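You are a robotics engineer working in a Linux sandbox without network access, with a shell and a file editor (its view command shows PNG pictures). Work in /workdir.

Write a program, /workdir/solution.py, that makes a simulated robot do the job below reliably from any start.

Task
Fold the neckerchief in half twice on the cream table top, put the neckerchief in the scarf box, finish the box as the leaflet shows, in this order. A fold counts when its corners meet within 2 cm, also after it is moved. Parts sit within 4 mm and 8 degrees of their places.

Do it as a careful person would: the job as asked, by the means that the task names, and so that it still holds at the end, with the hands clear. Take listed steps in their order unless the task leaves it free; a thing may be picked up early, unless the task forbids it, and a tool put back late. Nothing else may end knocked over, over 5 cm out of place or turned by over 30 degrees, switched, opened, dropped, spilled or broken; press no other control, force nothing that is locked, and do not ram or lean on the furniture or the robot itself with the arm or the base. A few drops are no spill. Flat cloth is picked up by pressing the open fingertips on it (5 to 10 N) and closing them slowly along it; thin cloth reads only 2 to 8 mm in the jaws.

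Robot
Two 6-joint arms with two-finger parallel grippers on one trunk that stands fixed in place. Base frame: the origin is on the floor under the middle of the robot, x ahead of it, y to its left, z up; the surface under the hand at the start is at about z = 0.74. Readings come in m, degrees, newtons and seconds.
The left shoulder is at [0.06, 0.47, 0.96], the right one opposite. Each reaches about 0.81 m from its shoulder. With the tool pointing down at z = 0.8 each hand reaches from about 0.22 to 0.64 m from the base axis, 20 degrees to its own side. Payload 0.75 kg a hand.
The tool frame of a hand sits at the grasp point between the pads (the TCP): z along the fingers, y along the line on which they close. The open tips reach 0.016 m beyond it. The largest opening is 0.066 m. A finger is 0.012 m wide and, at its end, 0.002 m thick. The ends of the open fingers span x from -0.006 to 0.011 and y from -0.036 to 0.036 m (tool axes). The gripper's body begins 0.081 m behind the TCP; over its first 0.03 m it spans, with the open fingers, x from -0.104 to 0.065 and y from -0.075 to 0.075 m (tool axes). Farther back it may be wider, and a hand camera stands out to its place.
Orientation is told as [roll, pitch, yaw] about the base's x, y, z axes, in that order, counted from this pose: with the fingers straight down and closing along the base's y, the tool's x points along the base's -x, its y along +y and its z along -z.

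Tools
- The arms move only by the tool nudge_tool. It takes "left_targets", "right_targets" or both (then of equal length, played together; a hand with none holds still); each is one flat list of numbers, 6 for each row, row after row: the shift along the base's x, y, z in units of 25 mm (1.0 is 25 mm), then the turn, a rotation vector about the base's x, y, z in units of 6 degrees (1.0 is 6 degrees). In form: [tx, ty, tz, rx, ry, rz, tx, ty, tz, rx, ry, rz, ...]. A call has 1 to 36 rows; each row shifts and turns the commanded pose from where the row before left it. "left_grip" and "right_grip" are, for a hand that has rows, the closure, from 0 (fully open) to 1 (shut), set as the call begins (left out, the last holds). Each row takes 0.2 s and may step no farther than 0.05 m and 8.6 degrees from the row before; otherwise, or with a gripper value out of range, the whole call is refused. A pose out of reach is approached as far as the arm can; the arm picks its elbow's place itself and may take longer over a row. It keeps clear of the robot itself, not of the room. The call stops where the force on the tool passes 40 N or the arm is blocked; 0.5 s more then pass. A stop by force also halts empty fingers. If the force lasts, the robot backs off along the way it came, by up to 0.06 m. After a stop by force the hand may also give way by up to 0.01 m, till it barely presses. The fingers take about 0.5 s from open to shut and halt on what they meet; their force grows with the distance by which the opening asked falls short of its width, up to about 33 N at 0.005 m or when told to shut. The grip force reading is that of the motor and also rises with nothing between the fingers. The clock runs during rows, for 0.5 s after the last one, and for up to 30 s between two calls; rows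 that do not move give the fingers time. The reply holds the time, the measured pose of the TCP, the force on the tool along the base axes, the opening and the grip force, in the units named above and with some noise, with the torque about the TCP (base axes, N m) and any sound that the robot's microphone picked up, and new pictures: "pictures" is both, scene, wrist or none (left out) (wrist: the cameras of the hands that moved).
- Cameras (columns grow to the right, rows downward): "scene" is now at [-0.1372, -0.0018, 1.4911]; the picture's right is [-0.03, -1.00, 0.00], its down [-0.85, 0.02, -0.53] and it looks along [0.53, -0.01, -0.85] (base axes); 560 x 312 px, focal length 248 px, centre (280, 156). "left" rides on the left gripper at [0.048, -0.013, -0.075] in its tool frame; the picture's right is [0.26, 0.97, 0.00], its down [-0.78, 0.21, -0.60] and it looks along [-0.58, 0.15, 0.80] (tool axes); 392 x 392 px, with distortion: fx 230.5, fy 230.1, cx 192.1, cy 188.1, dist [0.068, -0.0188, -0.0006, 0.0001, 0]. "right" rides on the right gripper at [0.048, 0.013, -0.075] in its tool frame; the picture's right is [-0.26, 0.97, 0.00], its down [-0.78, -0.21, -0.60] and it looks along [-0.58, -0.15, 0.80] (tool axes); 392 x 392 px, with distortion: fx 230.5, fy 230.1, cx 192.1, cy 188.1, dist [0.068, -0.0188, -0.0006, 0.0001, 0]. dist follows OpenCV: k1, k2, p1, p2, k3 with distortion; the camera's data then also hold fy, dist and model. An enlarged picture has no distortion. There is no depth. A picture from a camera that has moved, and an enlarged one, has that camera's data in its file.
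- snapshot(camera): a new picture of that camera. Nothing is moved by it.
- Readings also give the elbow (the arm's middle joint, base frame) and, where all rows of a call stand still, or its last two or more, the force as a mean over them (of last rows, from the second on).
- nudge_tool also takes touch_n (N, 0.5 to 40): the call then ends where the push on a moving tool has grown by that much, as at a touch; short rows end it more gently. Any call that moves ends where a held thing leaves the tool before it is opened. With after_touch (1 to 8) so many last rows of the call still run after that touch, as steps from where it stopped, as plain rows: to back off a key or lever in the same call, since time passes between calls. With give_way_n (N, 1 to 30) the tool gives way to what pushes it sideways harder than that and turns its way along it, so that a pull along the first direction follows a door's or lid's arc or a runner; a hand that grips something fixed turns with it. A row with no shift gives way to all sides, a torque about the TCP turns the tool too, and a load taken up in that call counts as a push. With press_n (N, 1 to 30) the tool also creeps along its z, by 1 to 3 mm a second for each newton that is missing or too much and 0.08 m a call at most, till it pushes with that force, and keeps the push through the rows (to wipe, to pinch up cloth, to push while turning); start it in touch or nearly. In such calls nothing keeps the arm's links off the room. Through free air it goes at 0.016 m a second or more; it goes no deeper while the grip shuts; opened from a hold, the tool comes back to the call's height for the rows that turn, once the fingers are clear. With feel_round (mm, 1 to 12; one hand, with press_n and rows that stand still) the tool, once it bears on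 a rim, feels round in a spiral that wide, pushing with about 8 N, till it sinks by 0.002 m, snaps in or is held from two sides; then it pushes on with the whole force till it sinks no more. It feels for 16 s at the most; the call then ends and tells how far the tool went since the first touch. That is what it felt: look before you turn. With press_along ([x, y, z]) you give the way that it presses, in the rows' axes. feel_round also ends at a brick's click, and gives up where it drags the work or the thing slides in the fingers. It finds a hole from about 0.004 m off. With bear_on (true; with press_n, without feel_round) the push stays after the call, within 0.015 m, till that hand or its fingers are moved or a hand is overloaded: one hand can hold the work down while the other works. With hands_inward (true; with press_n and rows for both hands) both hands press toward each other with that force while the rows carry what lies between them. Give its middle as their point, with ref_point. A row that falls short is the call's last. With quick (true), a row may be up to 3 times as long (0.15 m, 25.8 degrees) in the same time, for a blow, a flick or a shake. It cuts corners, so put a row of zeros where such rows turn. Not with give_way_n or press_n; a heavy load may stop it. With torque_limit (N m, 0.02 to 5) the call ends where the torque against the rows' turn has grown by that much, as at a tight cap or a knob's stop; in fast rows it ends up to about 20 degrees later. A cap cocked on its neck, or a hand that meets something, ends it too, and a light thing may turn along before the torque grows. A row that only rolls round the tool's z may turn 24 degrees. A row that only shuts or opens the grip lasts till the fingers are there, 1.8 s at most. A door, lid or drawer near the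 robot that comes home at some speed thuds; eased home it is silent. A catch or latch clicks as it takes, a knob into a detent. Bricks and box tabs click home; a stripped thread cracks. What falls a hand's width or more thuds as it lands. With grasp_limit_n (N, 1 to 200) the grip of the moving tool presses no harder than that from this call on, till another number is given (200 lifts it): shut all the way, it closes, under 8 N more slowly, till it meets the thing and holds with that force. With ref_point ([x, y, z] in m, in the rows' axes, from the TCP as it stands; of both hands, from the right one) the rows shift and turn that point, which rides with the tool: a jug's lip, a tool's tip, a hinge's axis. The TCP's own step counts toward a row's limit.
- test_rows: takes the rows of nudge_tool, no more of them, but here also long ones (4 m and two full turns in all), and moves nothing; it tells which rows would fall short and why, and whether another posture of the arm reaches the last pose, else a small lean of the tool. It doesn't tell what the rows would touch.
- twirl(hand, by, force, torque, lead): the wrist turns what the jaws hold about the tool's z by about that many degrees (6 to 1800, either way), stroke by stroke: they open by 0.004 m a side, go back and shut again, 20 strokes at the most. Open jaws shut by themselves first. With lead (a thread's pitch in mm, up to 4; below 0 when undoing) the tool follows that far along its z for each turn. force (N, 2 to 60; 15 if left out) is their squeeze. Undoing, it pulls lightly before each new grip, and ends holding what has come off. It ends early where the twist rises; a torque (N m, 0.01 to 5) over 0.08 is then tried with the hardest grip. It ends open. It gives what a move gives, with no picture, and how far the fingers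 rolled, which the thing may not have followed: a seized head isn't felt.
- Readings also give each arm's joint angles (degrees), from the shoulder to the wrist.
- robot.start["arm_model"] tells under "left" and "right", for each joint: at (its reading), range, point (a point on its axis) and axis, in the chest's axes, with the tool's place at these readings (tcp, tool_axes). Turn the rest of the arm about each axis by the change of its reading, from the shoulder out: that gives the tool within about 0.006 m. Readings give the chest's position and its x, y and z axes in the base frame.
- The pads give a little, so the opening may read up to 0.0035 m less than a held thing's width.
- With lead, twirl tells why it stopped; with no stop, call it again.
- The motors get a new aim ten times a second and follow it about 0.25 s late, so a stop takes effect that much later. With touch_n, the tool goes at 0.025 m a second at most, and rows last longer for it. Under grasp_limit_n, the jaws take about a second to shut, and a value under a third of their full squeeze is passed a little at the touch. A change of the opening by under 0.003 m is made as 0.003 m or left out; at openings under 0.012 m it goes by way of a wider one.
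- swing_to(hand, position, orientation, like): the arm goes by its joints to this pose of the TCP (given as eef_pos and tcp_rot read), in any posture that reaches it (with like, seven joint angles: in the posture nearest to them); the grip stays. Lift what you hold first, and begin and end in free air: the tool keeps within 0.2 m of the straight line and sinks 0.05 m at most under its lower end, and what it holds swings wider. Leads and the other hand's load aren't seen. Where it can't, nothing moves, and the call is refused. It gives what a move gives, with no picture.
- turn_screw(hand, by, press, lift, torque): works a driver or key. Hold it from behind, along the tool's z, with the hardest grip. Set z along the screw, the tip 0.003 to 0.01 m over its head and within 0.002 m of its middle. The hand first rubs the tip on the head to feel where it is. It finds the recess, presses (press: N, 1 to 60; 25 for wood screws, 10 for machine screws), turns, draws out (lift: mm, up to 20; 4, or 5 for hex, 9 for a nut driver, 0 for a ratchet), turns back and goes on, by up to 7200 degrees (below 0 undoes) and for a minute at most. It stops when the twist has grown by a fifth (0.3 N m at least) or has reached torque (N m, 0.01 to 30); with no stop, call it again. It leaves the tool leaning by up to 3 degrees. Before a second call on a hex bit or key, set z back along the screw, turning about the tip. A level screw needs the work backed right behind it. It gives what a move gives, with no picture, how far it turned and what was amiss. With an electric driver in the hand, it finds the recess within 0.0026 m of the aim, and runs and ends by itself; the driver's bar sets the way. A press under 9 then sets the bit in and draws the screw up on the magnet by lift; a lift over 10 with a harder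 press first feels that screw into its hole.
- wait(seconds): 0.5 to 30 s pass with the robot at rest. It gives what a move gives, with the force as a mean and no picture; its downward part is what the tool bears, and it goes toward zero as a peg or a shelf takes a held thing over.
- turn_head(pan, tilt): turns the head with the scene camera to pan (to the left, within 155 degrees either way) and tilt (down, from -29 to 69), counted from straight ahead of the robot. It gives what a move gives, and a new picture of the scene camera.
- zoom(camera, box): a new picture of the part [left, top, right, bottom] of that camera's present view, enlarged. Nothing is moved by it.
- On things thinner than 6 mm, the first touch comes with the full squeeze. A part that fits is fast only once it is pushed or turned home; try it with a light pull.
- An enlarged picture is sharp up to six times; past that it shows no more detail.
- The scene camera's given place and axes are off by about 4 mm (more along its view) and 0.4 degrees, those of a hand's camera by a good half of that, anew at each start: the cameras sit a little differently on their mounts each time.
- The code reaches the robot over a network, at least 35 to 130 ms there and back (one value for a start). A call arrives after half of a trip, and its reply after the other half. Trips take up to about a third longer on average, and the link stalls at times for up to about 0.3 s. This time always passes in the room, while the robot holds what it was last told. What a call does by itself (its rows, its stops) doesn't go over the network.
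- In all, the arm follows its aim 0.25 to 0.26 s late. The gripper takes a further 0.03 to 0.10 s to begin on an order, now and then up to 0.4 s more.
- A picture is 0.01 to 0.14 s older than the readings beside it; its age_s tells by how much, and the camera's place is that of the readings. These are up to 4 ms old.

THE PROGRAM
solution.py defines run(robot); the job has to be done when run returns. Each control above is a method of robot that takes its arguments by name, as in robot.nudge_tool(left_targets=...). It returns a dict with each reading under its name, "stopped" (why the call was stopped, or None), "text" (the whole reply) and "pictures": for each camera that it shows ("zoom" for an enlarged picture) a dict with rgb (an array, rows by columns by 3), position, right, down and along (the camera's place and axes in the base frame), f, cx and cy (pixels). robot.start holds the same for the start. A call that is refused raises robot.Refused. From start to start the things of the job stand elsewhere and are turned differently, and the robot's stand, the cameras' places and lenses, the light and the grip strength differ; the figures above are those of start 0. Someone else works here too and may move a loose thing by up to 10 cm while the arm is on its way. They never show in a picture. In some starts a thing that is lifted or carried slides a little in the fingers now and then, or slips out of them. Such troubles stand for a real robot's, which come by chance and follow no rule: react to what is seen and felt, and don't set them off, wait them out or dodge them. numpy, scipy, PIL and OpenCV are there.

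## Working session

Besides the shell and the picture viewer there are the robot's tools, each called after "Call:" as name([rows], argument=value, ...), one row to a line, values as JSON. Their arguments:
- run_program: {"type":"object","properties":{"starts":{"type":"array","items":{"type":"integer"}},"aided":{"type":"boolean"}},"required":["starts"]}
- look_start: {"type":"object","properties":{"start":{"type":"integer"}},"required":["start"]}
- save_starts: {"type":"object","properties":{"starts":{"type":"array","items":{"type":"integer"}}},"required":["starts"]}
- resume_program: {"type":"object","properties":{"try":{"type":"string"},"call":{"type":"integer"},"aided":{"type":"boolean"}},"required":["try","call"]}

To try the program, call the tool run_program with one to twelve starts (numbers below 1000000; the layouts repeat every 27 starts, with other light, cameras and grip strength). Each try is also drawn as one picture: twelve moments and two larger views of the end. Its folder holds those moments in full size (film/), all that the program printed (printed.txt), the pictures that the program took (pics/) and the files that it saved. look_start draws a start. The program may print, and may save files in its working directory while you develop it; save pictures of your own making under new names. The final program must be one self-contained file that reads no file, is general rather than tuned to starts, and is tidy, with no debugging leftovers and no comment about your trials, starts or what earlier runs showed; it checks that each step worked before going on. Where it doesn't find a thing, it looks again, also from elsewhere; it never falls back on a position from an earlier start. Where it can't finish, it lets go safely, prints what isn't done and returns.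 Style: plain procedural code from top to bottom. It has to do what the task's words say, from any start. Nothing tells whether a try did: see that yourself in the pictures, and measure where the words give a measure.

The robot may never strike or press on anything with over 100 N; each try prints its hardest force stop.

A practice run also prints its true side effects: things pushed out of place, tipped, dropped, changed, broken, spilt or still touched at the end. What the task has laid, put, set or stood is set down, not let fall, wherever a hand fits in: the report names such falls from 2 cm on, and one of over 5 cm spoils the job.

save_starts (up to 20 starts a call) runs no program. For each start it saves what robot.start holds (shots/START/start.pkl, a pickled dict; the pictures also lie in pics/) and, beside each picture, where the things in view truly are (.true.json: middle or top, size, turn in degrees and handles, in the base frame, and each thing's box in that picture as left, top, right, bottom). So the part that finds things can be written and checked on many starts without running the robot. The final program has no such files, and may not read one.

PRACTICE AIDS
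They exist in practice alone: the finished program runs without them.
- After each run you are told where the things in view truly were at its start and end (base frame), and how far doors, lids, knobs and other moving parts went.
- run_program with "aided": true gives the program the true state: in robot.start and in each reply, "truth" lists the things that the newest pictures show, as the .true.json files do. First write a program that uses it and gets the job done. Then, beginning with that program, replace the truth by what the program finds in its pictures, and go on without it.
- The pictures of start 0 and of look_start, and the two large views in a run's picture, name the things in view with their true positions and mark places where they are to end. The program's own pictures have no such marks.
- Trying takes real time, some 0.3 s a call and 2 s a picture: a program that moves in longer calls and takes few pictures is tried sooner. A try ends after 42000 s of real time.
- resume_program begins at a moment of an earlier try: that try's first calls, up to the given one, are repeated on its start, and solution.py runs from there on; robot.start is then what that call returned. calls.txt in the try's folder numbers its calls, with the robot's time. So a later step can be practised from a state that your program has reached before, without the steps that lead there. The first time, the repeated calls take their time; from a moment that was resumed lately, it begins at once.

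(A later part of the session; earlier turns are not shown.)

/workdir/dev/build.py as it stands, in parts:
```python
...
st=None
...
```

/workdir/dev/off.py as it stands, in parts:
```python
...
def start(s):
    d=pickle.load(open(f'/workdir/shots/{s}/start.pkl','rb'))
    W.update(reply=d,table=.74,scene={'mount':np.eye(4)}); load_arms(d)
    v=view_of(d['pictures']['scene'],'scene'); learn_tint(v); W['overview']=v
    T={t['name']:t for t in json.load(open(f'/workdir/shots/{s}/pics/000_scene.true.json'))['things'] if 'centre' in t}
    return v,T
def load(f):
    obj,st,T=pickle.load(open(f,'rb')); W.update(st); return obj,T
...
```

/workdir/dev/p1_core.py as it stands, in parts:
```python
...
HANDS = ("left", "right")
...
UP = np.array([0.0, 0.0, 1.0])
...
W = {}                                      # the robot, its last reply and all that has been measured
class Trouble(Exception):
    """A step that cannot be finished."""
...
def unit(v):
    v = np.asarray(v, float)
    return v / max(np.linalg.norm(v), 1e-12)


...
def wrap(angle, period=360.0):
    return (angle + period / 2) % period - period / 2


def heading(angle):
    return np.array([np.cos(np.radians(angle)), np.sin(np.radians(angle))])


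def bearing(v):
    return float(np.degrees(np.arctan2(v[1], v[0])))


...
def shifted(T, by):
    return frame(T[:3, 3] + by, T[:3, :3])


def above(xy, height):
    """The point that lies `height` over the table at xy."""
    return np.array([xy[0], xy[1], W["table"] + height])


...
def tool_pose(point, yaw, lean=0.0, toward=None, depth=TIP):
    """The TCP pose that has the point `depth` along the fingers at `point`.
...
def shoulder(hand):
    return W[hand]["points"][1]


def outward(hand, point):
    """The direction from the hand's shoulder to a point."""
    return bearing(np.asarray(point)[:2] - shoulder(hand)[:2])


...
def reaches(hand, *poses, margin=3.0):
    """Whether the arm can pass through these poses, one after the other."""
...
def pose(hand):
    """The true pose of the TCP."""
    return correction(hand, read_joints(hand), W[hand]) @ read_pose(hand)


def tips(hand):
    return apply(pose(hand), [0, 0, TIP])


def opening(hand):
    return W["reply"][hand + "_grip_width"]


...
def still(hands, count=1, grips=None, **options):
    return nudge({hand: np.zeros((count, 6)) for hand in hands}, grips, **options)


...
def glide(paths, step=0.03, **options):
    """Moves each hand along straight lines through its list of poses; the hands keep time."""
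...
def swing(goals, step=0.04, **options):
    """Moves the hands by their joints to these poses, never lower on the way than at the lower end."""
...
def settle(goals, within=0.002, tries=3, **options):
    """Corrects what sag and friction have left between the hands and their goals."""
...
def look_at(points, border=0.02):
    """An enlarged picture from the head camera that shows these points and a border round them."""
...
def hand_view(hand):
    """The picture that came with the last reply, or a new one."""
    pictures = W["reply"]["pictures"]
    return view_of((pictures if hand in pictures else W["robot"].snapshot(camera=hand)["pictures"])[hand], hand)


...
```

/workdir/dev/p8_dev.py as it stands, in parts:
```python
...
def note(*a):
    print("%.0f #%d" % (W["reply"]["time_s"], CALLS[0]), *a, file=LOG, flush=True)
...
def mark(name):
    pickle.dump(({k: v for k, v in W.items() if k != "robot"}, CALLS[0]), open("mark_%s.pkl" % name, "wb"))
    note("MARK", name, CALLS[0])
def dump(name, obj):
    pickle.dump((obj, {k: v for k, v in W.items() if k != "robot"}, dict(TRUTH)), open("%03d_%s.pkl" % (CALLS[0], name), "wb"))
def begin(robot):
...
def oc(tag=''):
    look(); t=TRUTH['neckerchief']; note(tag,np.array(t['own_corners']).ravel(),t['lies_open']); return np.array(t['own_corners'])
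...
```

```bash
cd /workdir && cat dev/p2_calib.py dev/p8_dev.py dev/build.py dev/off.py dev/m_x.py
```

```text
# ---------------------------------------------------------------- box and lid, and calibration on them

def block(length, width, low, high):
    return np.array([[x * length / 2, y * width / 2, z] for z in (low, high)
                     for x, y in ((1, 1), (-1, 1), (-1, -1), (1, -1))])


BOX_HIGH, LID_HIGH = 0.040, 0.022
SHAPES = {"box": block(0.308, 0.248, 0.0, BOX_HIGH), "lid": block(0.318, 0.258, 0.0, LID_HIGH)}


def find_carton(name, view):
    """The rough place (x, y, yaw of the long side) of the box or the lid, or None."""
    half, cell, low = SHAPES[name][0, :2], 0.005, np.array([0.0, -1.0])
    rgb, seen = plan_of(view, low, (0.95, 1.0), SHAPES[name][-1, 2], cell)
    dark = navy(view, rgb) if name == "lid" else np.clip(-colour(view, rgb, 0.5)[2] - 0.2, 0, 1)
    dark = np.where(seen, dark, 0.3).astype(np.float32)
    grid = np.stack(np.mgrid[-48:49, -48:49], -1) * cell
    best = (0.45, None)
    for yaw in range(-90, 90, 3):
        out = (abs(grid @ np.array([heading(yaw), heading(yaw + 90)]).T) - half).max(-1)
        around = (out > 0.012) & (out < 0.025) if name == "lid" else (out > 0.02) & (out < 0.03)
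        parts = ([(out < -0.003, 1.0), (around, -1.0)] if name == "lid" else
                 [((out > -0.008) & (out < 0.002), 1.0), (out < -0.03, -1.0), (around, -0.3)])
        pattern = sum(weight * part / part.sum() for part, weight in parts).astype(np.float32)
        score = cv2.filter2D(dark, -1, pattern)
        at = np.unravel_index(score.argmax(), score.shape)
        if score[at] > best[0]:
            best = score[at], np.r_[low + np.array(at) * cell, yaw]
    return best[1]


def outline_edges(view, corners, reach, T=None):
    """Points where the picture steps from navy to light, sought within `reach` pixels of a block's outline.

    Each row: the edge's two corners, the share of the way between them, the pixel and the outward normal.
    """
    T = view["T"] if T is None else T
    if "edges" not in view:
        red, blue, _ = colour(view)
        view["edges"] = blue - red, view["rgb"] @ np.array([0.6, 0.4, 0.0]) / W[view["camera"]]["tint"][1]
    blueness, lightness = view["edges"]
    local = (corners - T[:3, 3]) @ T[:3, :3]
    hull = ConvexHull(local[:, :2] / np.maximum(local[:, 2:], 1e-3), qhull_options="QJ").vertices
    share, along = np.linspace(0.04, 0.96, 24)[:, None], np.arange(-reach - 3, reach + 3.01, 0.5)
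    found = []
    for a, b in zip(hull, np.roll(hull, -1)):
        if dist(corners[a], corners[b]) < 0.1:
            continue
        points = corners[a] * (1 - share) + corners[b] * share
        pixels = project(view, points, T)
        tangent = project(view, points + 1e-3 * (corners[b] - corners[a]), T) - pixels
        normal = tangent[:, ::-1] * [1, -1] / np.maximum(np.linalg.norm(tangent, axis=1, keepdims=True), 1e-9)
        lines = pixels[:, None] + normal[:, None] * along[:, None]
        blue, light, inside = sample(blueness, lines), sample(lightness, lines), in_picture(view, lines)
        fits = (light[:, :-12] < 0.6 * light[:, 12:]) & (abs(blue[:, 12:]) < 0.25) & (light[:, 12:] > 0.4)
        if view["camera"] != "scene":       # the black fingers are no carton
            fits &= blue[:, :-12] > 0.3
        rise = (light[:, 7:-5] - light[:, 5:-7]) * (fits & inside[:, :-12] & inside[:, 12:])
        for i in np.flatnonzero(rise.max(1) > 0.06):
            j = rise[i].argmax() + 6
            profile = light[i, j - 5:j + 6]
            profile = np.clip((profile - profile[0]) / max(profile[-1] - profile[0], 0.05), -0.3, 1.3)
            edge = along[j + 5] - (profile[1:] + profile[:-1]).sum() / 4
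            found.append([a, b, share[i, 0], *(pixels[i] + normal[i] * edge), *normal[i]])
    return np.array(found).reshape(-1, 7)


def edge_misses(view, corners, edges, T=None):
    points = corners[edges[:, 0].astype(int)] * (1 - edges[:, 2:3]) + corners[edges[:, 1].astype(int)] * edges[:, 2:3]
    return ((project(view, points, T) - edges[:, 3:5]) * edges[:, 5:]).sum(1)


def carton_corners(name, place, table=None):
    return apply(flat_frame(place, 0.0 if table is None else table - W["table"]), SHAPES[name])


def locate_carton(name):
    """The exact place of the box or the lid on the table, from the head camera; None if it isn't seen."""
    place = find_carton(name, look())
    if place is None:
        return None, None
    view = look_at(carton_corners(name, place), 0.04)
    for reach in (25, 12, 5, 3):
        edges = outline_edges(view, carton_corners(name, place), reach)
        if len(edges) < 30:
            return None, None
        place = least_squares(lambda p: edge_misses(view, carton_corners(name, p), edges), place,
                              loss="soft_l1", f_scale=reach / 8, x_scale=[1e-3, 1e-3, 0.3]).x
    return place, view


def nudged(T, x):
    return T @ frame(x[3:], turn(x[:3]))


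def match_outline(view, corners):
    """Edge points of a block in a hand's picture whose camera place is only roughly known."""
    x, spread = np.zeros(6), np.array([0.05] * 3 + [0.01] * 3)
    for reach in (35, 25, 15, 8, 4, 3):
        edges = outline_edges(view, corners, reach, nudged(view["T"], x))
        if len(edges) < 20:
            return None
        x = least_squares(lambda x: np.r_[edge_misses(view, corners, edges, nudged(view["T"], x)),
                                          x / spread * reach / 8], x, loss="soft_l1", f_scale=reach / 10).x
    return edges if np.median(abs(edge_misses(view, corners, edges, nudged(view["T"], x)))) < 0.4 else None


def aimed_pose(hand, target, yaw, lean, distance):
    """A pose whose camera, from that distance, has the target in the part of its picture that the fingers leave free."""
    R = tool_pose(np.zeros(3), yaw, lean)[:3, :3]
    sight = R @ unit([-0.35, 0.09 * SIDE[hand], 0.98])
    return frame(target - distance * sight - R @ [0.048, -0.013 * SIDE[hand], -0.075], R)


def survey_poses(hand, target):
    """Eight unlike postures from which the hand's camera sees the target."""
    poses = []
    for yaw, lean in ((-100, 15), (-70, -15), (-35, 15), (0, -10), (20, 20), (45, -20), (75, 25), (100, -10)):
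        for distance, less in ((0.36, 0), (0.32, 0), (0.36, 10), (0.32, 10), (0.36, -10), (0.3, 20), (0.3, -20)):
            T = aimed_pose(hand, target, yaw * SIDE[hand], lean - less, distance)
            x, y, z = T[:3, 3]
            if 0.16 < x < 0.55 and y * SIDE[hand] > 0.1 and z > W["table"] + 0.16 and reaches(hand, T):
                poses.append(T)
                break
    return poses


def adjust(views):
    """Fits the joint offsets, the cameras' mounts, the table's height and both cartons' places to the views."""
    arm = [0.015, 0.01, 0.015, 0.04, 0.04, 0.06] + [0.004] * 3 + [0.002] * 3 + [0.002, 0.002, 1e-6] + [0.005] * 3
    spread = np.r_[arm * 2, [0.007] * 3 + [0.005] * 3, [0.02, 0.02, 3.0] * 2, 0.005]
    start = np.r_[np.zeros(42), W["box"], W["lid"], W["table"]]

    def unpack(z):
        x = start + z * spread
        errors = {"scene": {"mount": nudged(np.eye(4), x[36:42])}}
        for hand, part in zip(HANDS, (x[:18], x[18:36])):
            errors[hand] = {"offsets": part[:6], "mount": nudged(np.eye(4), part[6:12]),
                            "base": nudged(frame(shoulder(hand)), part[12:]) @ frame(-shoulder(hand))}
        return errors, {"box": x[42:45], "lid": x[45:48]}, x[48]

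    def misses(z):
        errors, places, table = unpack(z)
        corners = {name: carton_corners(name, place, table) for name, place in places.items()}
        return np.concatenate([edge_misses(view, corners[name], edges, camera_frame(view, errors[view["camera"]]))
                               for view, name, edges in views] + [0.6 * z])

    z = np.zeros(len(start))
    for reach in (4, 3, None):
        z = least_squares(misses, z, loss="soft_l1", f_scale=0.5, max_nfev=15).x
        errors, places, table = unpack(z)
        if reach:
            views = [(view, name, outline_edges(view, carton_corners(name, places[name], table), reach,
                                                camera_frame(view, errors[view["camera"]])))
                     for view, name in {(id(view), name): (view, name) for view, _, _ in views for name in places}.values()]
    for camera, found in errors.items():
        W[camera].update(found)
    W.update(places, table=table)
    return float(np.median(abs(misses(z)))), sum(len(edges) for _, _, edges in views)


def calibrate():
    """Looks at the box and the lid with all three cameras, and from that finds how the readings are off."""
    target = {"left": "lid", "right": "box"}
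    for attempt in range(4):
        park(*HANDS)
        head = W["robot"].turn_head(pan=(0, 0, 6, -6)[attempt], tilt=(44, 48, 50, 50)[attempt])
        learn_tint(view_of(head["pictures"]["scene"], "scene"))
        views = []
        for name in SHAPES:
            place, view = locate_carton(name)
            if place is not None:
                W[name] = place
                views.append((view, name, outline_edges(view, carton_corners(name, place), 6)))
        if len(views) < 2:
            continue
        tours = {hand: survey_poses(hand, above(W[target[hand]], 0.02)) for hand in HANDS}
        seen = {hand: 0 for hand in HANDS}
        for k in range(max(map(len, tours.values()))):
            goals = {hand: tour[k] for hand, tour in tours.items() if k < len(tour)}
            swing(goals, rest=3, pictures="wrist", grips={hand: JAWS for hand in goals})
            for hand in goals:
                view, name = hand_view(hand), target[hand]
                if k == 0:
                    learn_tint(view)
                edges = match_outline(view, carton_corners(name, W[name]))
                if edges is not None:
                    views.append((view, name, edges))
                    seen[hand] += 1
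        park(*HANDS)
        again = {name: locate_carton(name)[0] for name in SHAPES}
        if any(place is None or dist(place[:2], W[name][:2]) > 0.002 for name, place in again.items()):
            continue
        if min(seen.values()) < 5:
            continue
        miss, count = adjust(views)
        note("calibrated", seen, miss, count)
        if miss < 0.4 and count > 500:
            look()
            return
    raise Trouble("the box and the lid were not seen clearly")


# ======== development only
import pickle, base64, zlib, time
np.set_printoptions(precision=3, suppress=True, linewidth=200)
LOG = open("log.txt", "w")
CALLS = [0]
def note(*a):
    print("%.0f #%d" % (W["reply"]["time_s"], CALLS[0]), *a, file=LOG, flush=True)
class Tap:
    def __init__(self, robot): self._r = robot; self.start = robot.start; self.Refused = robot.Refused
    def __getattr__(self, name):
        def call(**kw):
            r = getattr(self._r, name)(**kw); CALLS[0] += 1
            if r.get("truth"):
                for t in r["truth"]: TRUTH[t["name"] + ("" if "centre" in t else " top")] = t
            if r.get("stopped") and "as much as was asked" not in r["stopped"] or "short" in r["text"]:
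                note("!!", name, r.get("stopped"), [l for l in r["text"].split("\n") if "short" in l])
            for l in r["text"].split("\n"):
                if "sound" in l or "hear" in l: note("~~", l)
            return r
        return call
TRUTH = {}
def mark(name):
    pickle.dump(({k: v for k, v in W.items() if k != "robot"}, CALLS[0]), open("mark_%s.pkl" % name, "wb"))
    note("MARK", name, CALLS[0])
def dump(name, obj):
    pickle.dump((obj, {k: v for k, v in W.items() if k != "robot"}, dict(TRUTH)), open("%03d_%s.pkl" % (CALLS[0], name), "wb"))
def begin(robot):
    if STATE:
        state, n = pickle.loads(zlib.decompress(base64.b64decode(STATE)))
        W.update(state); W["robot"] = Tap(robot); CALLS[0] = n
        if "left_eef_pos" in robot.start: W["reply"] = robot.start
        return False
    W.update(robot=Tap(robot), reply=robot.start, table=0.74, scene={"mount": np.eye(4)})
    load_arms(robot.start)
    return True
def oc(tag=''):
    look(); t=TRUTH['neckerchief']; note(tag,np.array(t['own_corners']).ravel(),t['lies_open']); return np.array(t['own_corners'])
def st(tag,h):
    r=W['reply']; note(tag,tips(h),r[h+'_ft_force'],r[h+'_grip_width'],r[h+'_gripper_force'])
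"""build.py main_file [mark.pkl] : concatenates dev/p*.py + main into solution.py"""
import sys,glob,zlib,base64,pickle
parts=sorted(glob.glob('/workdir/dev/p[1-7]*.py'))+['/workdir/dev/p8_dev.py']
src=''.join(open(p).read() for p in parts)
st=None
if len(sys.argv)>2:
    b=open(sys.argv[2],'rb').read(); s,n=pickle.loads(b); print('resume at call',n)
    st=base64.b64encode(zlib.compress(b)).decode()
src+='STATE = %r\n'%st+open(sys.argv[1]).read()
compile(src,'solution.py','exec')
open('/workdir/solution.py','w').write(src)
"""offline helper: from off import *"""
import glob,pickle,json,sys
for _p in sorted(glob.glob('/workdir/dev/p[1-7]*.py')): exec(compile(open(_p).read(),_p,'exec'))
np.set_printoptions(precision=3,suppress=True,linewidth=200)
def note(*a): print(*a)
def mark(*a): pass
def dump(*a): pass
def loadpic(base):
    p=json.load(open(base+'.json')); p['rgb']=cv2.imread(base+'.png')[...,::-1].copy()
    for k in('position','right','down','along'): p[k]=np.array(p[k])
    return p
def start(s):
    d=pickle.load(open(f'/workdir/shots/{s}/start.pkl','rb'))
    W.update(reply=d,table=.74,scene={'mount':np.eye(4)}); load_arms(d)
    v=view_of(d['pictures']['scene'],'scene'); learn_tint(v); W['overview']=v
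    T={t['name']:t for t in json.load(open(f'/workdir/shots/{s}/pics/000_scene.true.json'))['things'] if 'centre' in t}
    return v,T
def load(f):
    obj,st,T=pickle.load(open(f,'rb')); W.update(st); return obj,T
def montage(path,ims,cols,sc=1):
    ims=[cv2.resize(np.ascontiguousarray(i),None,fx=sc,fy=sc,interpolation=cv2.INTER_AREA if sc<1 else cv2.INTER_CUBIC) if sc!=1 else i for i in ims]
    ims=[np.dstack([i]*3) if i.ndim==2 else i for i in ims]
    H=max(i.shape[0] for i in ims); Wd=max(i.shape[1] for i in ims)
    ims=[cv2.copyMakeBorder(np.ascontiguousarray(i),0,H-i.shape[0]+2,0,Wd-i.shape[1]+2,0) for i in ims]
    while len(ims)%cols: ims.append(ims[0]*0)
    cv2.imwrite(path,np.vstack([np.hstack(ims[i:i+cols]) for i in range(0,len(ims),cols)])[...,::-1])
def pinch(h,xy,yaw,w,V,press=6,steps=(0,),rows=2):
    T=tool_pose(above(xy,0.004),yaw)
    swing({h:shifted(T,UP*.08)},grips={h:w}); glide({h:[shifted(T,UP*.02)]},rest=1); settle({h:shifted(T,UP*.02)}); 
    glide({h:[T]},step=.008)
    still([h],3,press_n=press,pictures='wrist'); st('press',h); V.append(hand_view(h))
    for g in steps: still([h],rows,{h:g},press_n=press); st('shut',h)
    glide({h:[shifted(pose(h),UP*.05)]},step=.015,pictures='wrist'); st('up',h); V.append(hand_view(h))
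    return opening(h)>.0005
def run(robot):
    begin(robot); V=[]
    c=oc(); V.append(look_at(c,.05))
    h='left'
    d=heading(-100)
    for w,steps,rows in ((.025,(0,),2),(.025,(0,),10),(.03,(.015,0),2),(.04,(.025,.012,0),3)):
        ok=pinch(h,c[0,:2]+[-.003,.002]+heading(-150)*(w/2+.008)+heading(-60)*.013,120,w,V,steps=steps,rows=rows); c=oc('pinched')
        if ok: break
    V.append(look_at(tips(h)))
    P=np.array([0.40,0.0,1.0]); o=outward(h,P)
    yaw=-190
    path=[tool_pose([.4,.05,.9],30,0,o),tool_pose([.4,0,1.05],o+40,30,o),tool_pose([.4,0,1.2],o,55,o),tool_pose([.4,0,1.36],o,75,o)]
    for T in path:
        glide({h:[T]},step=.02,rest=3); st('lift',h); oc('lift')
    W['reply']=W['robot'].wait(seconds=2); oc('hang')
    V.append(look_at([[.4,0,.75],[.4,0,1.36]]))
    V.append(look_at([[.4,0,.75],[.4,0,1.05]]))
    for p,y,l in (([.3,-.3,1.0],70,55),([.55,-.25,1.0],120,55)):
        T=tool_pose(p,y,l)
        if reaches('right',T):
            swing({'right':T},rest=3,pictures='wrist'); V.append(hand_view('right'))
    park('right')
    mark('hang')
    dump('x',V)
```

View /workdir/start0/pics/000_scene.png

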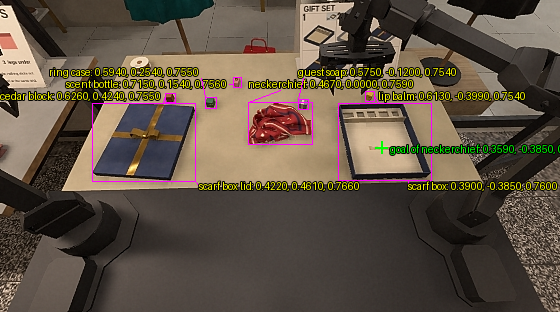

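```bash
cd /workdir && ls runs/015_start1 runs/015_start1/pics runs/015_start1/film; cat runs/015_start1/log.txt; cat shots/1/pics/000_scene.true.json | python3 -c "
import json,sys
d=json.load(sys.stdin)
for t in d['things']: print(t)
print([k for k in d])
"; cat tmp/show.py tmp/mg.py
```

```text
runs/015_start1:
055_x.pkl
calls.txt
film
film.png
log.txt
mark_hang.pkl
pics
printed.txt
solution.py

runs/015_start1/film:
00_35s.png
01_43s.png
02_48s.png
03_54s.png
04_58s.png
05_64s.png
06_73s.png
07_76s.png
08_79s.png
09_82s.png
10_93s.png
11_94s.png

runs/015_start1/pics:
028_scene.json
028_scene.png
029_scene.json
029_scene.png
030_zoom.json
030_zoom.png
039_left.json
039_left.png
041_left.json
041_left.png
042_scene.json
042_scene.png
047_left.json
047_left.png
050_left.json
050_left.png
051_scene.json
051_scene.png
052_zoom.json
052_zoom.png
054_scene.json
054_scene.png
056_scene.json
056_scene.png
058_scene.json
058_scene.png
060_scene.json
060_scene.png
062_scene.json
062_scene.png
063_zoom.json
063_zoom.png
064_zoom.json
064_zoom.png
065_right.json
065_right.png
43 #21  [ 0.378  0.086  0.741  0.364 -0.036  0.741  0.48  -0.151  0.741  0.441  0.03   0.741] 0.25
55 #29 press [0.364 0.063 0.741] [-6.1, 8.2, 5.1] 0.025 0.1
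56 #30 shut [0.365 0.061 0.741] [-5.5, 8.6, 8.4] 0.0 18.8
58 #31 up [0.36  0.067 0.77 ] [-0.6, 0.6, -4.6] 0.0 18.7
58 #32 pinched [ 0.393  0.088  0.741  0.365 -0.032  0.741  0.48  -0.151  0.741  0.444  0.03   0.741] 0.25
64 #37 press [0.377 0.07  0.741] [-7.0, 8.2, 7.2] 0.0251 0.1
68 #38 shut [0.378 0.068 0.741] [-4.8, 5.1, 8.6] 0.0014 23.4
69 #39 up [0.373 0.075 0.769] [-1.3, -0.6, -4.9] 0.0014 23.4
69 #40 pinched [ 0.405  0.089  0.741  0.365 -0.027  0.741  0.48  -0.151  0.741  0.45   0.032  0.741] 0.25
73 #42 lift [0.404 0.044 0.913] [-11.1, 12.8, -3.0] 0.0013 24.7
73 #43 lift [ 0.399  0.108  0.741  0.365 -0.027  0.741  0.481 -0.151  0.741  0.403  0.085  0.761] 0.23
76 #44 lift [ 0.407 -0.001  1.04 ] [8.5, -11.8, 3.4] 0.0009 23.6
76 #45 lift [ 0.417 -0.019  0.839  0.346  0.007  0.741  0.498 -0.17   0.741  0.426 -0.021  0.877] 0.2
79 #46 lift [ 0.397 -0.007  1.193] [0.1, -0.4, -4.8] 0.0006 23.8
79 #47 lift [ 0.383 -0.017  0.994  0.403  0.056  0.769  0.343 -0.027  0.754  0.362 -0.026  1.026] 0.1
82 #48 lift [0.401 0.002 1.375] [-6.9, 10.8, -12.4] 0.0006 23.8
82 #49 lift [ 0.383 -0.01   1.172  0.41   0.062  0.946  0.344 -0.011  0.93   0.363 -0.016  1.204] 0.1
85 #51 hang [ 0.387 -0.013  1.172  0.408  0.061  0.946  0.351 -0.023  0.93   0.368 -0.021  1.204] 0.1
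94 #55 MARK hang 55
{'name': 'neckerchief', 'centre': [0.411, -0.02, 0.761], 'corners': [[0.544, -0.09, 0.76], [0.378, 0.086, 0.741], [0.307, 0.031, 0.741], [0.473, -0.178, 0.751]], 'top_z': 0.812, 'own_corners': [[0.378, 0.086, 0.741], [0.364, -0.036, 0.741], [0.48, -0.151, 0.741], [0.441, 0.03, 0.741]], 'lies_open': 0.25, 'box': [256, 130, 325, 187]}
{'name': 'cream table top', 'top': [0.56, 0.0, 0.74], 'size': [1.39, 0.73], 'yaw': -90.0}
{'name': 'scarf box', 'top': [0.359, -0.385, 0.744], 'size': [0.244, 0.243], 'yaw': -90.0}
{'name': 'scarf box lid', 'centre': [0.38, 0.41, 0.766], 'size': [0.258, 0.318, 0.052], 'yaw': -95.0, 'tilt': 0, 'foot_top_z': [0.74, 0.792], 'box': [107, 131, 212, 211]}
{'name': 'scent bottle', 'centre': [0.721, 0.333, 0.756], 'size': [0.039, 0.021, 0.033], 'yaw': -116.0, 'tilt': 0, 'foot_top_z': [0.74, 0.773], 'box': [198, 99, 209, 108]}
{'name': 'cedar block', 'centre': [0.661, 0.289, 0.755], 'size': [0.027, 0.027, 0.031], 'yaw': 177.0, 'tilt': 0, 'foot_top_z': [0.74, 0.771], 'box': [207, 108, 215, 118]}
{'name': 'ring case', 'centre': [0.594, 0.123, 0.755], 'size': [0.03, 0.03, 0.03], 'yaw': 52.0, 'tilt': 0, 'foot_top_z': [0.74, 0.77], 'box': [244, 119, 254, 130]}
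{'name': 'guest soap', 'centre': [0.64, -0.383, 0.754], 'size': [0.036, 0.026, 0.028], 'yaw': 91.0, 'tilt': 0, 'foot_top_z': [0.74, 0.768], 'box': [364, 113, 375, 121]}
{'name': 'lip balm', 'centre': [0.58, -0.354, 0.754], 'size': [0.023, 0.023, 0.029], 'yaw': -31.0, 'tilt': 0, 'foot_top_z': [0.74, 0.769], 'box': [362, 123, 370, 130]}
['time_s', 'things']
import sys; sys.path.insert(0,'/workdir/dev')
from off import *
V,T=load(sorted(glob.glob(sys.argv[1]+'/*_'+(sys.argv[4] if len(sys.argv)>4 else 'x')+'.pkl'))[-1])
cols=int(sys.argv[2]); sc=float(sys.argv[3])
ims=[v['rgb'] for v in V]
ims=[cv2.resize(i,(312,312),interpolation=cv2.INTER_AREA) if i.shape[0]==392 else i for i in ims]
rows=[];cur=[];w=0
for k,i in enumerate(ims):
    i=i.copy(); cv2.putText(i,str(k),(3,16),0,.6,(255,255,0),2)
    if w+i.shape[1]>cols*312: rows.append(np.hstack(cur)); cur=[]; w=0
    cur.append(i); w+=i.shape[1]
rows.append(np.hstack(cur)); montage('/workdir/tmp/a.png',rows,1,sc)
import sys,cv2,numpy as np
# usage: mg.py out cols scale files...
out=sys.argv[1]; cols=int(sys.argv[2]); sc=float(sys.argv[3])
ims=[]
for f in sys.argv[4:]:
    im=cv2.imread(f); im=cv2.resize(im,None,fx=sc,fy=sc,interpolation=cv2.INTER_CUBIC if sc>1 else cv2.INTER_AREA)
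    cv2.putText(im,f.split('/')[-1][:-4],(3,14),0,0.45,(0,255,255),1); ims.append(im)
H=max(i.shape[0] for i in ims); W=max(i.shape[1] for i in ims)
ims=[cv2.copyMakeBorder(i,0,H-i.shape[0],0,W-i.shape[1],0) for i in ims]
while len(ims)%cols: ims.append(ims[0]*0)
cv2.imwrite(out,np.vstack([np.hstack(ims[i:i+cols]) for i in range(0,len(ims),cols)]))
```

```bash
cd /workdir && python3 tmp/mg.py tmp/a.png 2 1.4 runs/015_start1/pics/030_zoom.png runs/015_start1/pics/052_zoom.png runs/015_start1/pics/063_zoom.png runs/015_start1/pics/064_zoom.png
```

```text
(no output)
```

View /workdir/tmp/a.png

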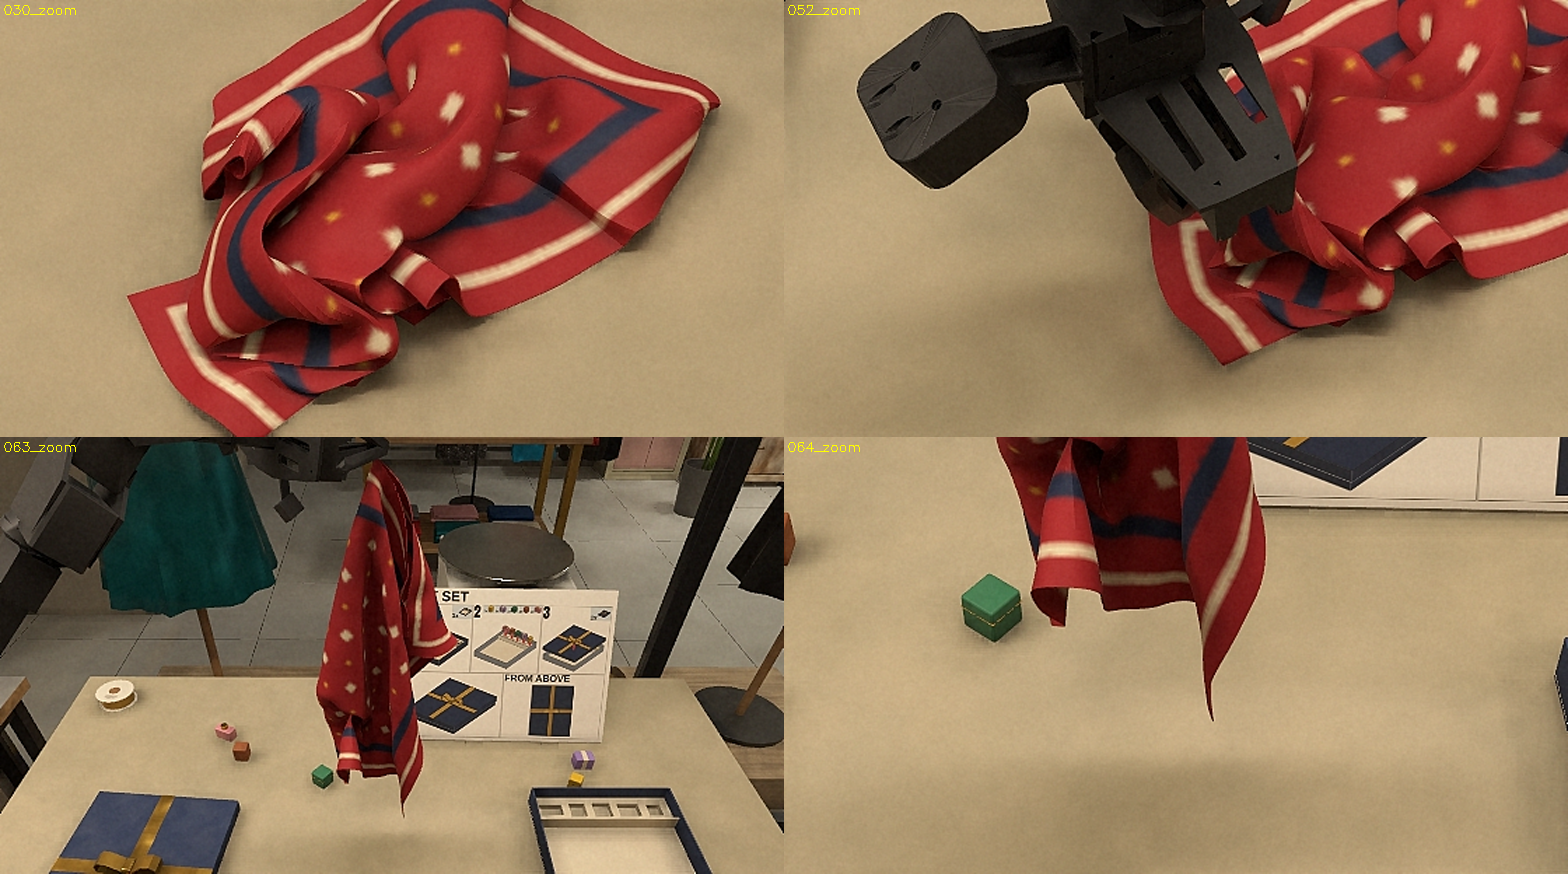

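```bash
cd /workdir
cat > tmp/r1.py <<'E'
import sys; sys.path.insert(0,'dev')
from off import *
start(1)
h='left'; s=shoulder(h); print(s, np.degrees(W[h]['range']).round().tolist())
print('rows: height over table; cols r; entry: min..max lean (outward)')
rs=[.12,.16,.2,.25,.3,.35,.4,.45,.5,.55,.6,.65,.7,.74,.78]
print('     ',*['%7.2f'%r for r in rs])
for z in (0,.05,.1,.2,.3,.4,.45,.5,.55,.6,.65,.7):
    row=[]
    for r in rs:
        p=above(s[:2]+r*heading(-45),z)
        ok=[l for l in range(-30,100,5) if reaches(h,tool_pose(p,-45,l))]
        row.append('%3d..%-2d'%(ok[0],ok[-1]) if ok else '      -')
    print('%5.2f'%z,*row)
E
python3 tmp/r1.py
```

```text
[0.06 0.47 0.96] [[-175.0, 175.0], [-104.0, 70.0], [2.0, 178.0], [-175.0, 175.0], [-105.0, 126.0], [-175.0, 175.0]]
rows: height over table; cols r; entry: min..max lean (outward)
         0.12    0.16    0.20    0.25    0.30    0.35    0.40    0.45    0.50    0.55    0.60    0.65    0.70    0.74    0.78
 0.00 -30..-20 -30..-10 -30..0  -30..5  -30..10 -30..10 -30..15 -30..20 -20..25 -10..30   5..30  20..35  35..45       -       -
 0.05 -30..-20 -30..-10 -30..0  -30..15 -30..15 -30..20 -30..20 -30..25 -25..30 -10..30   5..35  15..40  30..45  45..50       -
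 0.10 -30..-15 -30..-5 -30..5  -30..20 -30..25 -30..25 -30..25 -30..30 -25..30 -10..35   5..40  15..45  30..50  45..55       -
 0.20 -30..15 -30..25 -30..30 -30..35 -30..45 -30..40 -30..40 -30..40 -20..45  -5..45  10..50  25..50  35..55  45..60  60..65
 0.30 -30..30 -30..45 -30..55 -30..60 -30..60 -30..60 -25..55 -15..55  -5..55  10..55  20..60  35..60  45..65  55..70  70..75
 0.40 -10..30 -15..45 -15..65 -15..85 -15..75 -10..70  -5..70   0..65  15..65  25..65  35..70  45..70  60..75  70..80  85..85
 0.45   5..30   0..45   0..65  -5..90   0..80   0..75   5..75  15..75  25..70  35..70  45..75  55..75  65..80  80..85       -
 0.50  15..30  10..45  10..65  10..95  10..85  10..85  15..80  25..80  35..80  45..80  55..80  65..80  75..85  90..90       -
 0.55  25..30  25..45  20..65  20..95  20..90  25..90  30..85  40..85  45..85  55..85  60..85  75..85  85..90       -       -
 0.60       -  35..45  30..65  30..95  30..95  35..95  45..90  50..90  55..90  65..90  75..90  85..95       -       -       -
 0.65       -  45..45  45..65  45..95  45..95  50..95  55..95  60..95  70..95  75..95  85..95  95..95       -       -       -
 0.70       -       -  60..65  60..95  60..95  65..95  70..95  75..95  80..95  85..95  95..95       -       -       -       -
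```

```bash
cd /workdir && cat > dev/x_util.py <<'E'
def leaning(hand, point, yaw):
    out = outward(hand, point)
    for lean in range(0, 96, 4):
        T = tool_pose(point, yaw, lean, out)
        if reaches(hand, T, margin=5): return T
    raise Trouble("no pose %s %s" % (hand, point))
def carry(paths, step=.02, **kw):
    glide({h: [leaning(h, above(p[:2], p[2]), p[3]) for p in path] for h, path in paths.items()}, step=step, **kw)
def near_yaw(h, xy, yaw, period=180):
    o = outward(h, xy); return o + wrap(yaw - o, period)
def pinch(goals, V=None, w=.03, press=6, rows=10, up=.05):
    """goals: hand -> (xy, yaw)"""
    Ts = {h: tool_pose(above(g[0], 0.004), g[1], *g[2:]) for h, g in goals.items()}
    swing({h: shifted(T, UP*.08) for h, T in Ts.items()}, grips={h: w for h in Ts})
    glide({h: [shifted(T, UP*.02)] for h, T in Ts.items()}, rest=1); settle({h: shifted(T, UP*.02) for h, T in Ts.items()})
    glide({h: [T] for h, T in Ts.items()}, step=.008)
    for h in Ts:
        still([h], 3, press_n=press, pictures='wrist' if V is not None else 'none'); st('press', h)
        if V is not None: V.append(hand_view(h))
        still([h], rows, {h: 0}, press_n=press); st('shut', h)
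    glide({h: [shifted(pose(h), UP*up)] for h in Ts}, step=.015, pictures='wrist' if V is not None else 'none')
    for h in Ts:
        st('up', h)
        if V is not None: V.append(hand_view(h))
    return all(opening(h) > .0003 for h in Ts)
def zone(V, c=(.42, 0), b=.25): V.append(look_at([above(c, 0)], b))
E
cat > dev/m_x.py <<'E'
def run(robot):
    begin(robot); V=[]
    h='left'; o=outward(h,[.4,0])
    carry({h:[(.32,-.04,.56,o)]},rest=5); oc('a')
    carry({h:[(.33,0,.45,o),(.42,.27,.2,o)]},rest=2); c=oc('laid'); zone(V)
    k=int(np.argmin(c[:,1]+c[:,2]*3)); 
    d=unit(tips(h)[:2]-c[k,:2]); xy=c[k,:2]+[-.003,.002]+d*.025
    ok=pinch({'right':(xy,near_yaw('right',xy,bearing(d)))},V); oc('pinched %d'%k)
    mark('C')
    if ok:
        carry({'left':[(.36,.21,.3,-45),(.3,.21,.48,-45)],'right':[(.33,-.15,.3,45),(.3,-.21,.48,45)]},rest=5); oc('hang'); V.append(look_at([[.3,-.25,1.2],[.3,.25,1.2],[.3,0,.75]]))
        carry({'left':[(.28,.21,.38,-45),(.55,.21,.12,-45)],'right':[(.28,-.21,.38,45),(.55,-.21,.12,45)]},rest=3); oc('laid'); zone(V)
        mark('D')
    dump('x',V)
E
sed -i 's#src+=.STATE = %r\\n.%st+open(sys.argv\[1\]).read()#src+="STATE = %r\\n"%st+open("/workdir/dev/x_util.py").read()+open(sys.argv[1]).read()#' dev/build.py; cat dev/build.py | tail -4; python3 dev/build.py dev/m_x.py runs/015_start1/mark_hang.pkl
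```

```text
    st=base64.b64encode(zlib.compress(b)).decode()
src+="STATE = %r\n"%st+open("/workdir/dev/x_util.py").read()+open(sys.argv[1]).read()
compile(src,'solution.py','exec')
open('/workdir/solution.py','w').write(src)
resume at call 55
```

Call:
resume_program(try="runs/015_start1", call=55, aided=true)

```text
start 1: the program ran to its end; ended at 132 s after 18 calls; force stops 0; side effects: neckerchief is still touched; picture: runs/016_start1/film.png
truly, at the start (base frame, m): neckerchief middle [0.411, -0.02, 0.761], its own corners [[0.378, 0.086, 0.741], [0.364, -0.036, 0.741], [0.48, -0.151, 0.741], [0.441, 0.03, 0.741]], 25% lying open; cream table top top [0.56, 0.0, 0.74], turned -90.0 degrees; scarf box top [0.359, -0.385, 0.744], turned -90.0 degrees; scarf box lid middle [0.38, 0.41, 0.766], turned -95.0 degrees; scent bottle middle [0.721, 0.333, 0.756], turned -116.0 degrees; cedar block middle [0.661, 0.289, 0.755], turned 177.0 degrees; ring case middle [0.594, 0.123, 0.755], turned 52.0 degrees; guest soap middle [0.64, -0.383, 0.754], turned 91.0 degrees; lip balm middle [0.58, -0.354, 0.754], turned -31.0 degrees
truly, at the end (base frame, m): neckerchief middle [0.302, -0.216, 0.898], its own corners [[0.382, -0.177, 0.761], [0.255, -0.213, 0.806], [0.278, -0.223, 1.174], [0.265, -0.187, 0.81]], 9% lying open; cream table top top [0.56, 0.0, 0.74], turned -90.0 degrees; scarf box top [0.359, -0.385, 0.744], turned -90.0 degrees; scarf box lid middle [0.38, 0.41, 0.766], turned -95.0 degrees; scent bottle middle [0.721, 0.333, 0.756], turned -116.0 degrees; cedar block middle [0.661, 0.289, 0.755], turned 177.0 degrees; ring case middle [0.594, 0.123, 0.755], turned 52.0 degrees; guest soap middle [0.64, -0.383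, 0.754], turned 91.0 degrees; lip balm middle [0.58, -0.354, 0.754], turned -31.0 degrees
```

```bash
cd /workdir && cat runs/016_start1/log.txt; cat runs/016_start1/printed.txt | tail -5; python3 tmp/show.py runs/016_start1 5 1
```

```text
96 #57 a [ 0.297 -0.045  1.101  0.342  0.017  0.876  0.264 -0.034  0.86   0.274 -0.045  1.133] 0.1
103 #59 laid [0.411 0.228 0.756 0.326 0.098 0.741 0.313 0.    0.741 0.408 0.317 0.788] 0.22
113 #64 press [0.322 0.028 0.741] [-6.9, -12.1, 8.7] 0.03 0.1
120 #65 shut [0.322 0.03  0.741] [-1.1, -2.1, 8.9] 0.0023 3.1
122 #66 up [0.317 0.022 0.766] [0.3, -0.3, -4.8] 0.0022 3.5
122 #67 pinched 2 [ 0.411  0.23   0.754  0.326  0.099  0.741  0.311 -0.004  0.775  0.409  0.313  0.784] 0.21
122 #67 MARK C 67
129 #69 hang [ 0.376  0.218  1.034  0.315 -0.046  0.919  0.287 -0.214  1.246  0.294  0.115  1.093] 0.1
129 #71 !! nudge_tool stopped in row 5 (left hand): the held thing left the tool; the commanded pose is now the measured one []
131 #72 laid [ 0.382 -0.177  0.761  0.25  -0.19   0.806  0.278 -0.223  1.174  0.245 -0.115  0.823] 0.1
131 #73 MARK D 73
```

View /workdir/tmp/a.png

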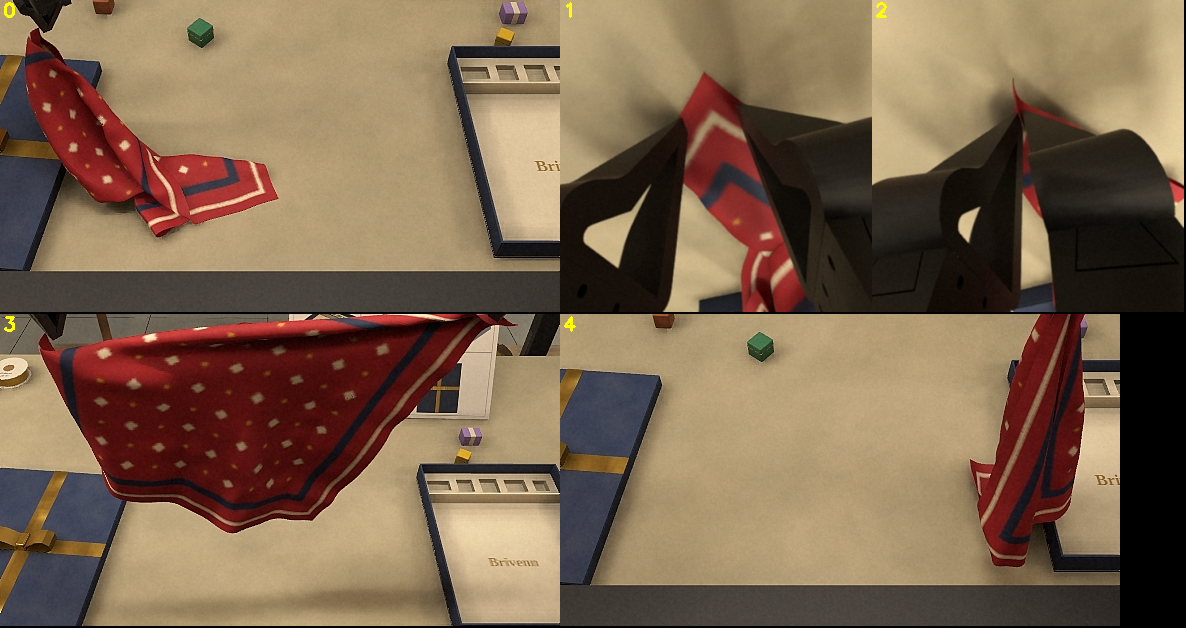

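```bash
cd /workdir && sed -n 60,75p runs/016_start1/calls.txt | cut -c1-250; cat > dev/m_x.py <<'E'
def run(robot):
    begin(robot); V=[]
    still(HANDS,2,{'left':0,'right':0}); st('l','left'); st('r','right'); note(W['reply']['text'])
    carry({'left':[(.36,.18,.3,-45),(.3,.18,.42,-45)],'right':[(.33,-.15,.3,45),(.3,-.18,.42,45)]},rest=5); oc('hang'); V.append(look_at([[.3,-.25,1.2],[.3,.25,1.2],[.3,0,.75]]))
    st('l','left'); st('r','right')
    carry({'left':[(.28,.18,.36,-45),(.55,.18,.10,-45)],'right':[(.28,-.18,.36,45),(.55,-.18,.10,45)]},rest=3); c=oc('laid'); zone(V)
    st('l','left'); st('r','right')
    mark('D')
    carry({'left':[(.55,.18,.03,-45)]}); still(['left'],2,{'left':.04}); carry({'left':[(.55,.18,.15,-45)]}); c=oc('rel'); zone(V)
    d=unit(unit(c[0,:2]-c[1,:2])+unit(c[2,:2]-c[1,:2])); xy=c[1,:2]+[-.003,.002]+d*.025
    ok=pinch({'left':(xy,near_yaw('left',xy,bearing(d)))},V); oc('pinched')
    if ok:
        mark('CD')
        carry({'left':[(.33,.12,.2,-45),(.3,.16,.44,-45)],'right':[(.42,-.16,.2,45),(.3,-.16,.44,45)]},rest=5); oc('hang'); V.append(look_at([[.3,-.25,1.2],[.3,.25,1.2],[.3,0,.75]]))
        st('l','left'); st('r','right')
        mark('hang2')
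    dump('x',V)
E
python3 dev/build.py dev/m_x.py runs/016_start1/mark_C.pkl
```

```text
60 102.9 s zoom
61 109.0 s nudge_tool
62 110.2 s nudge_tool
63 111.5 s nudge_tool
64 112.7 s nudge_tool
65 120.1 s nudge_tool
66 121.6 s nudge_tool
67 121.7 s snapshot
68 128.8 s nudge_tool
69 128.9 s snapshot
70 129.1 s zoom
71 131.4 s nudge_tool
72 131.6 s snapshot
73 131.7 s zoom
resume at call 67
```

Call:
resume_program(try="runs/016_start1", call=67, aided=true)

```text
start 1: the program ran to its end; ended at 159 s after 22 calls; force stops 0; side effects: neckerchief is still touched; picture: runs/017_start1/film.png
truly, at the start (base frame, m): neckerchief middle [0.411, -0.02, 0.761], its own corners [[0.378, 0.086, 0.741], [0.364, -0.036, 0.741], [0.48, -0.151, 0.741], [0.441, 0.03, 0.741]], 25% lying open; cream table top top [0.56, 0.0, 0.74], turned -90.0 degrees; scarf box top [0.359, -0.385, 0.744], turned -90.0 degrees; scarf box lid middle [0.38, 0.41, 0.766], turned -95.0 degrees; scent bottle middle [0.721, 0.333, 0.756], turned -116.0 degrees; cedar block middle [0.661, 0.289, 0.755], turned 177.0 degrees; ring case middle [0.594, 0.123, 0.755], turned 52.0 degrees; guest soap middle [0.64, -0.383, 0.754], turned 91.0 degrees; lip balm middle [0.58, -0.354, 0.754], turned -31.0 degrees
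truly, at the end (base frame, m): neckerchief middle [0.497, 0.025, 0.752], its own corners [[0.501, 0.148, 0.751], [0.289, -0.048, 0.742], [0.528, -0.202, 0.844], [0.503, 0.094, 0.741]], 52% lying open; cream table top top [0.56, 0.0, 0.74], turned -90.0 degrees; scarf box top [0.359, -0.385, 0.744], turned -90.0 degrees; scarf box lid middle [0.38, 0.41, 0.766], turned -95.0 degrees; scent bottle middle [0.721, 0.333, 0.756], turned -116.0 degrees; cedar block middle [0.661, 0.289, 0.755], turned 177.0 degrees; ring case middle [0.594, 0.123, 0.755], turned 52.0 degrees; guest soap middle [0.64, -0.383, 0.754], turned 91.0 degrees; lip balm middle [0.58, -0.354, 0.754], turned -31.0 degrees; leaflet middle [0.802, -0.232, 0.873], turned -91.0 degrees; scarf box middle [0.39, -0.385, 0.76], turned -90.0 degrees
```

```bash
cd /workdir && cat > tmp/last.sh <<'E'
d=$(ls -d runs/* | tail -1); cat $d/log.txt | cut -c1-${3:-220}; tail -4 $d/printed.txt; python3 tmp/show.py $d ${1:-5} ${2:-1}
E
sh tmp/last.sh
```

```text
123 #68 l [0.413 0.272 0.945] [-1.4, -0.4, 0.8] 0.0006 24.2
123 #68 r [0.317 0.023 0.766] [0.4, -0.1, -5.3] 0.0022 3.9
123 #68 time_s: 122.8
left_eef_pos: [0.4157, 0.2691, 0.9615]
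left_tcp_rot: [0.4, -1.5, -54.7]
left_ft_force: [-1.4, -0.4, 0.8]
left_mean force: [-0.79, -0.26, 1.29]
left_ft_torque: [-0.02, 0.02, 0.1]
left_grip_width: 0.0006
left_gripper_force: 24.2
left_joint angles: [29.3, 10.8, 0.0, 95.2, 0.3, 72.5, -25.5]
left_elbow: [0.16, 0.4144, 1.2439]
right_eef_pos: [0.3241, 0.0226, 0.7791]
right_tcp_rot: [-1.2, 0.8, 71.7]
right_ft_force: [0.4, -0.1, -5.3]
right_mean force: [-0.13, -0.29, -4.88]
right_ft_torque: [0.05, -0.09, -0.02]
right_grip_width: 0.0022
right_gripper_force: 3.9
right_joint angles: [62.3, 55.0, 0.0, 55.4, -1.4, 70.2, -9.0]
right_elbow: [0.19, -0.222, 1.083]
left joints allow a turn about the tool's z of: [150.0, -200.0]
right joints allow a turn about the tool's z of: [180.0, -160.0]
chest position: [0.0002, 0.0002, 0.9601]
chest axes: [[1.0, 0.0, 0.0], [0.0, 1.0, 0.0], [0.0, 0.0, 1.0]]
head pan, tilt: [0.0, 44.0]
129 #70 hang [ 0.349  0.128  0.976  0.317 -0.055  0.836  0.291 -0.189  1.187  0.301  0.105  1.025] 0.15
129 #71 l [0.304 0.179 1.159] [-6.3, 8.4, -9.7] 0.0006 23.9
129 #71 r [ 0.307 -0.17   1.179] [-6.3, -8.1, -8.9] 0.0022 3.1
136 #73 laid [ 0.504  0.157  0.756  0.305 -0.043  0.742  0.526 -0.202  0.844  0.499  0.106  0.741] 0.45
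136 #74 l [0.54  0.18  0.835] [-14.7, 8.1, -0.1] 0.0006 23.9
136 #74 r [ 0.543 -0.182  0.835] [-15.2, -7.4, 0.7] 0.0022 3.6
136 #74 MARK D 74
140 #78 rel [ 0.501  0.149  0.752  0.301 -0.042  0.742  0.527 -0.202  0.844  0.503  0.095  0.741] 0.5
150 #86 press [ 0.324 -0.038  0.742] [-2.2, 5.2, 3.1] 0.0296 0.0
158 #87 shut [ 0.325 -0.04   0.741] [-4.5, 9.2, 9.0] 0.0008 2.0
159 #88 up [ 0.321 -0.033  0.765] [-1.0, 0.9, -4.9] 0.0 0.0
159 #89 pinched [ 0.501  0.148  0.751  0.289 -0.048  0.742  0.528 -0.202  0.844  0.503  0.094  0.741] 0.52
```

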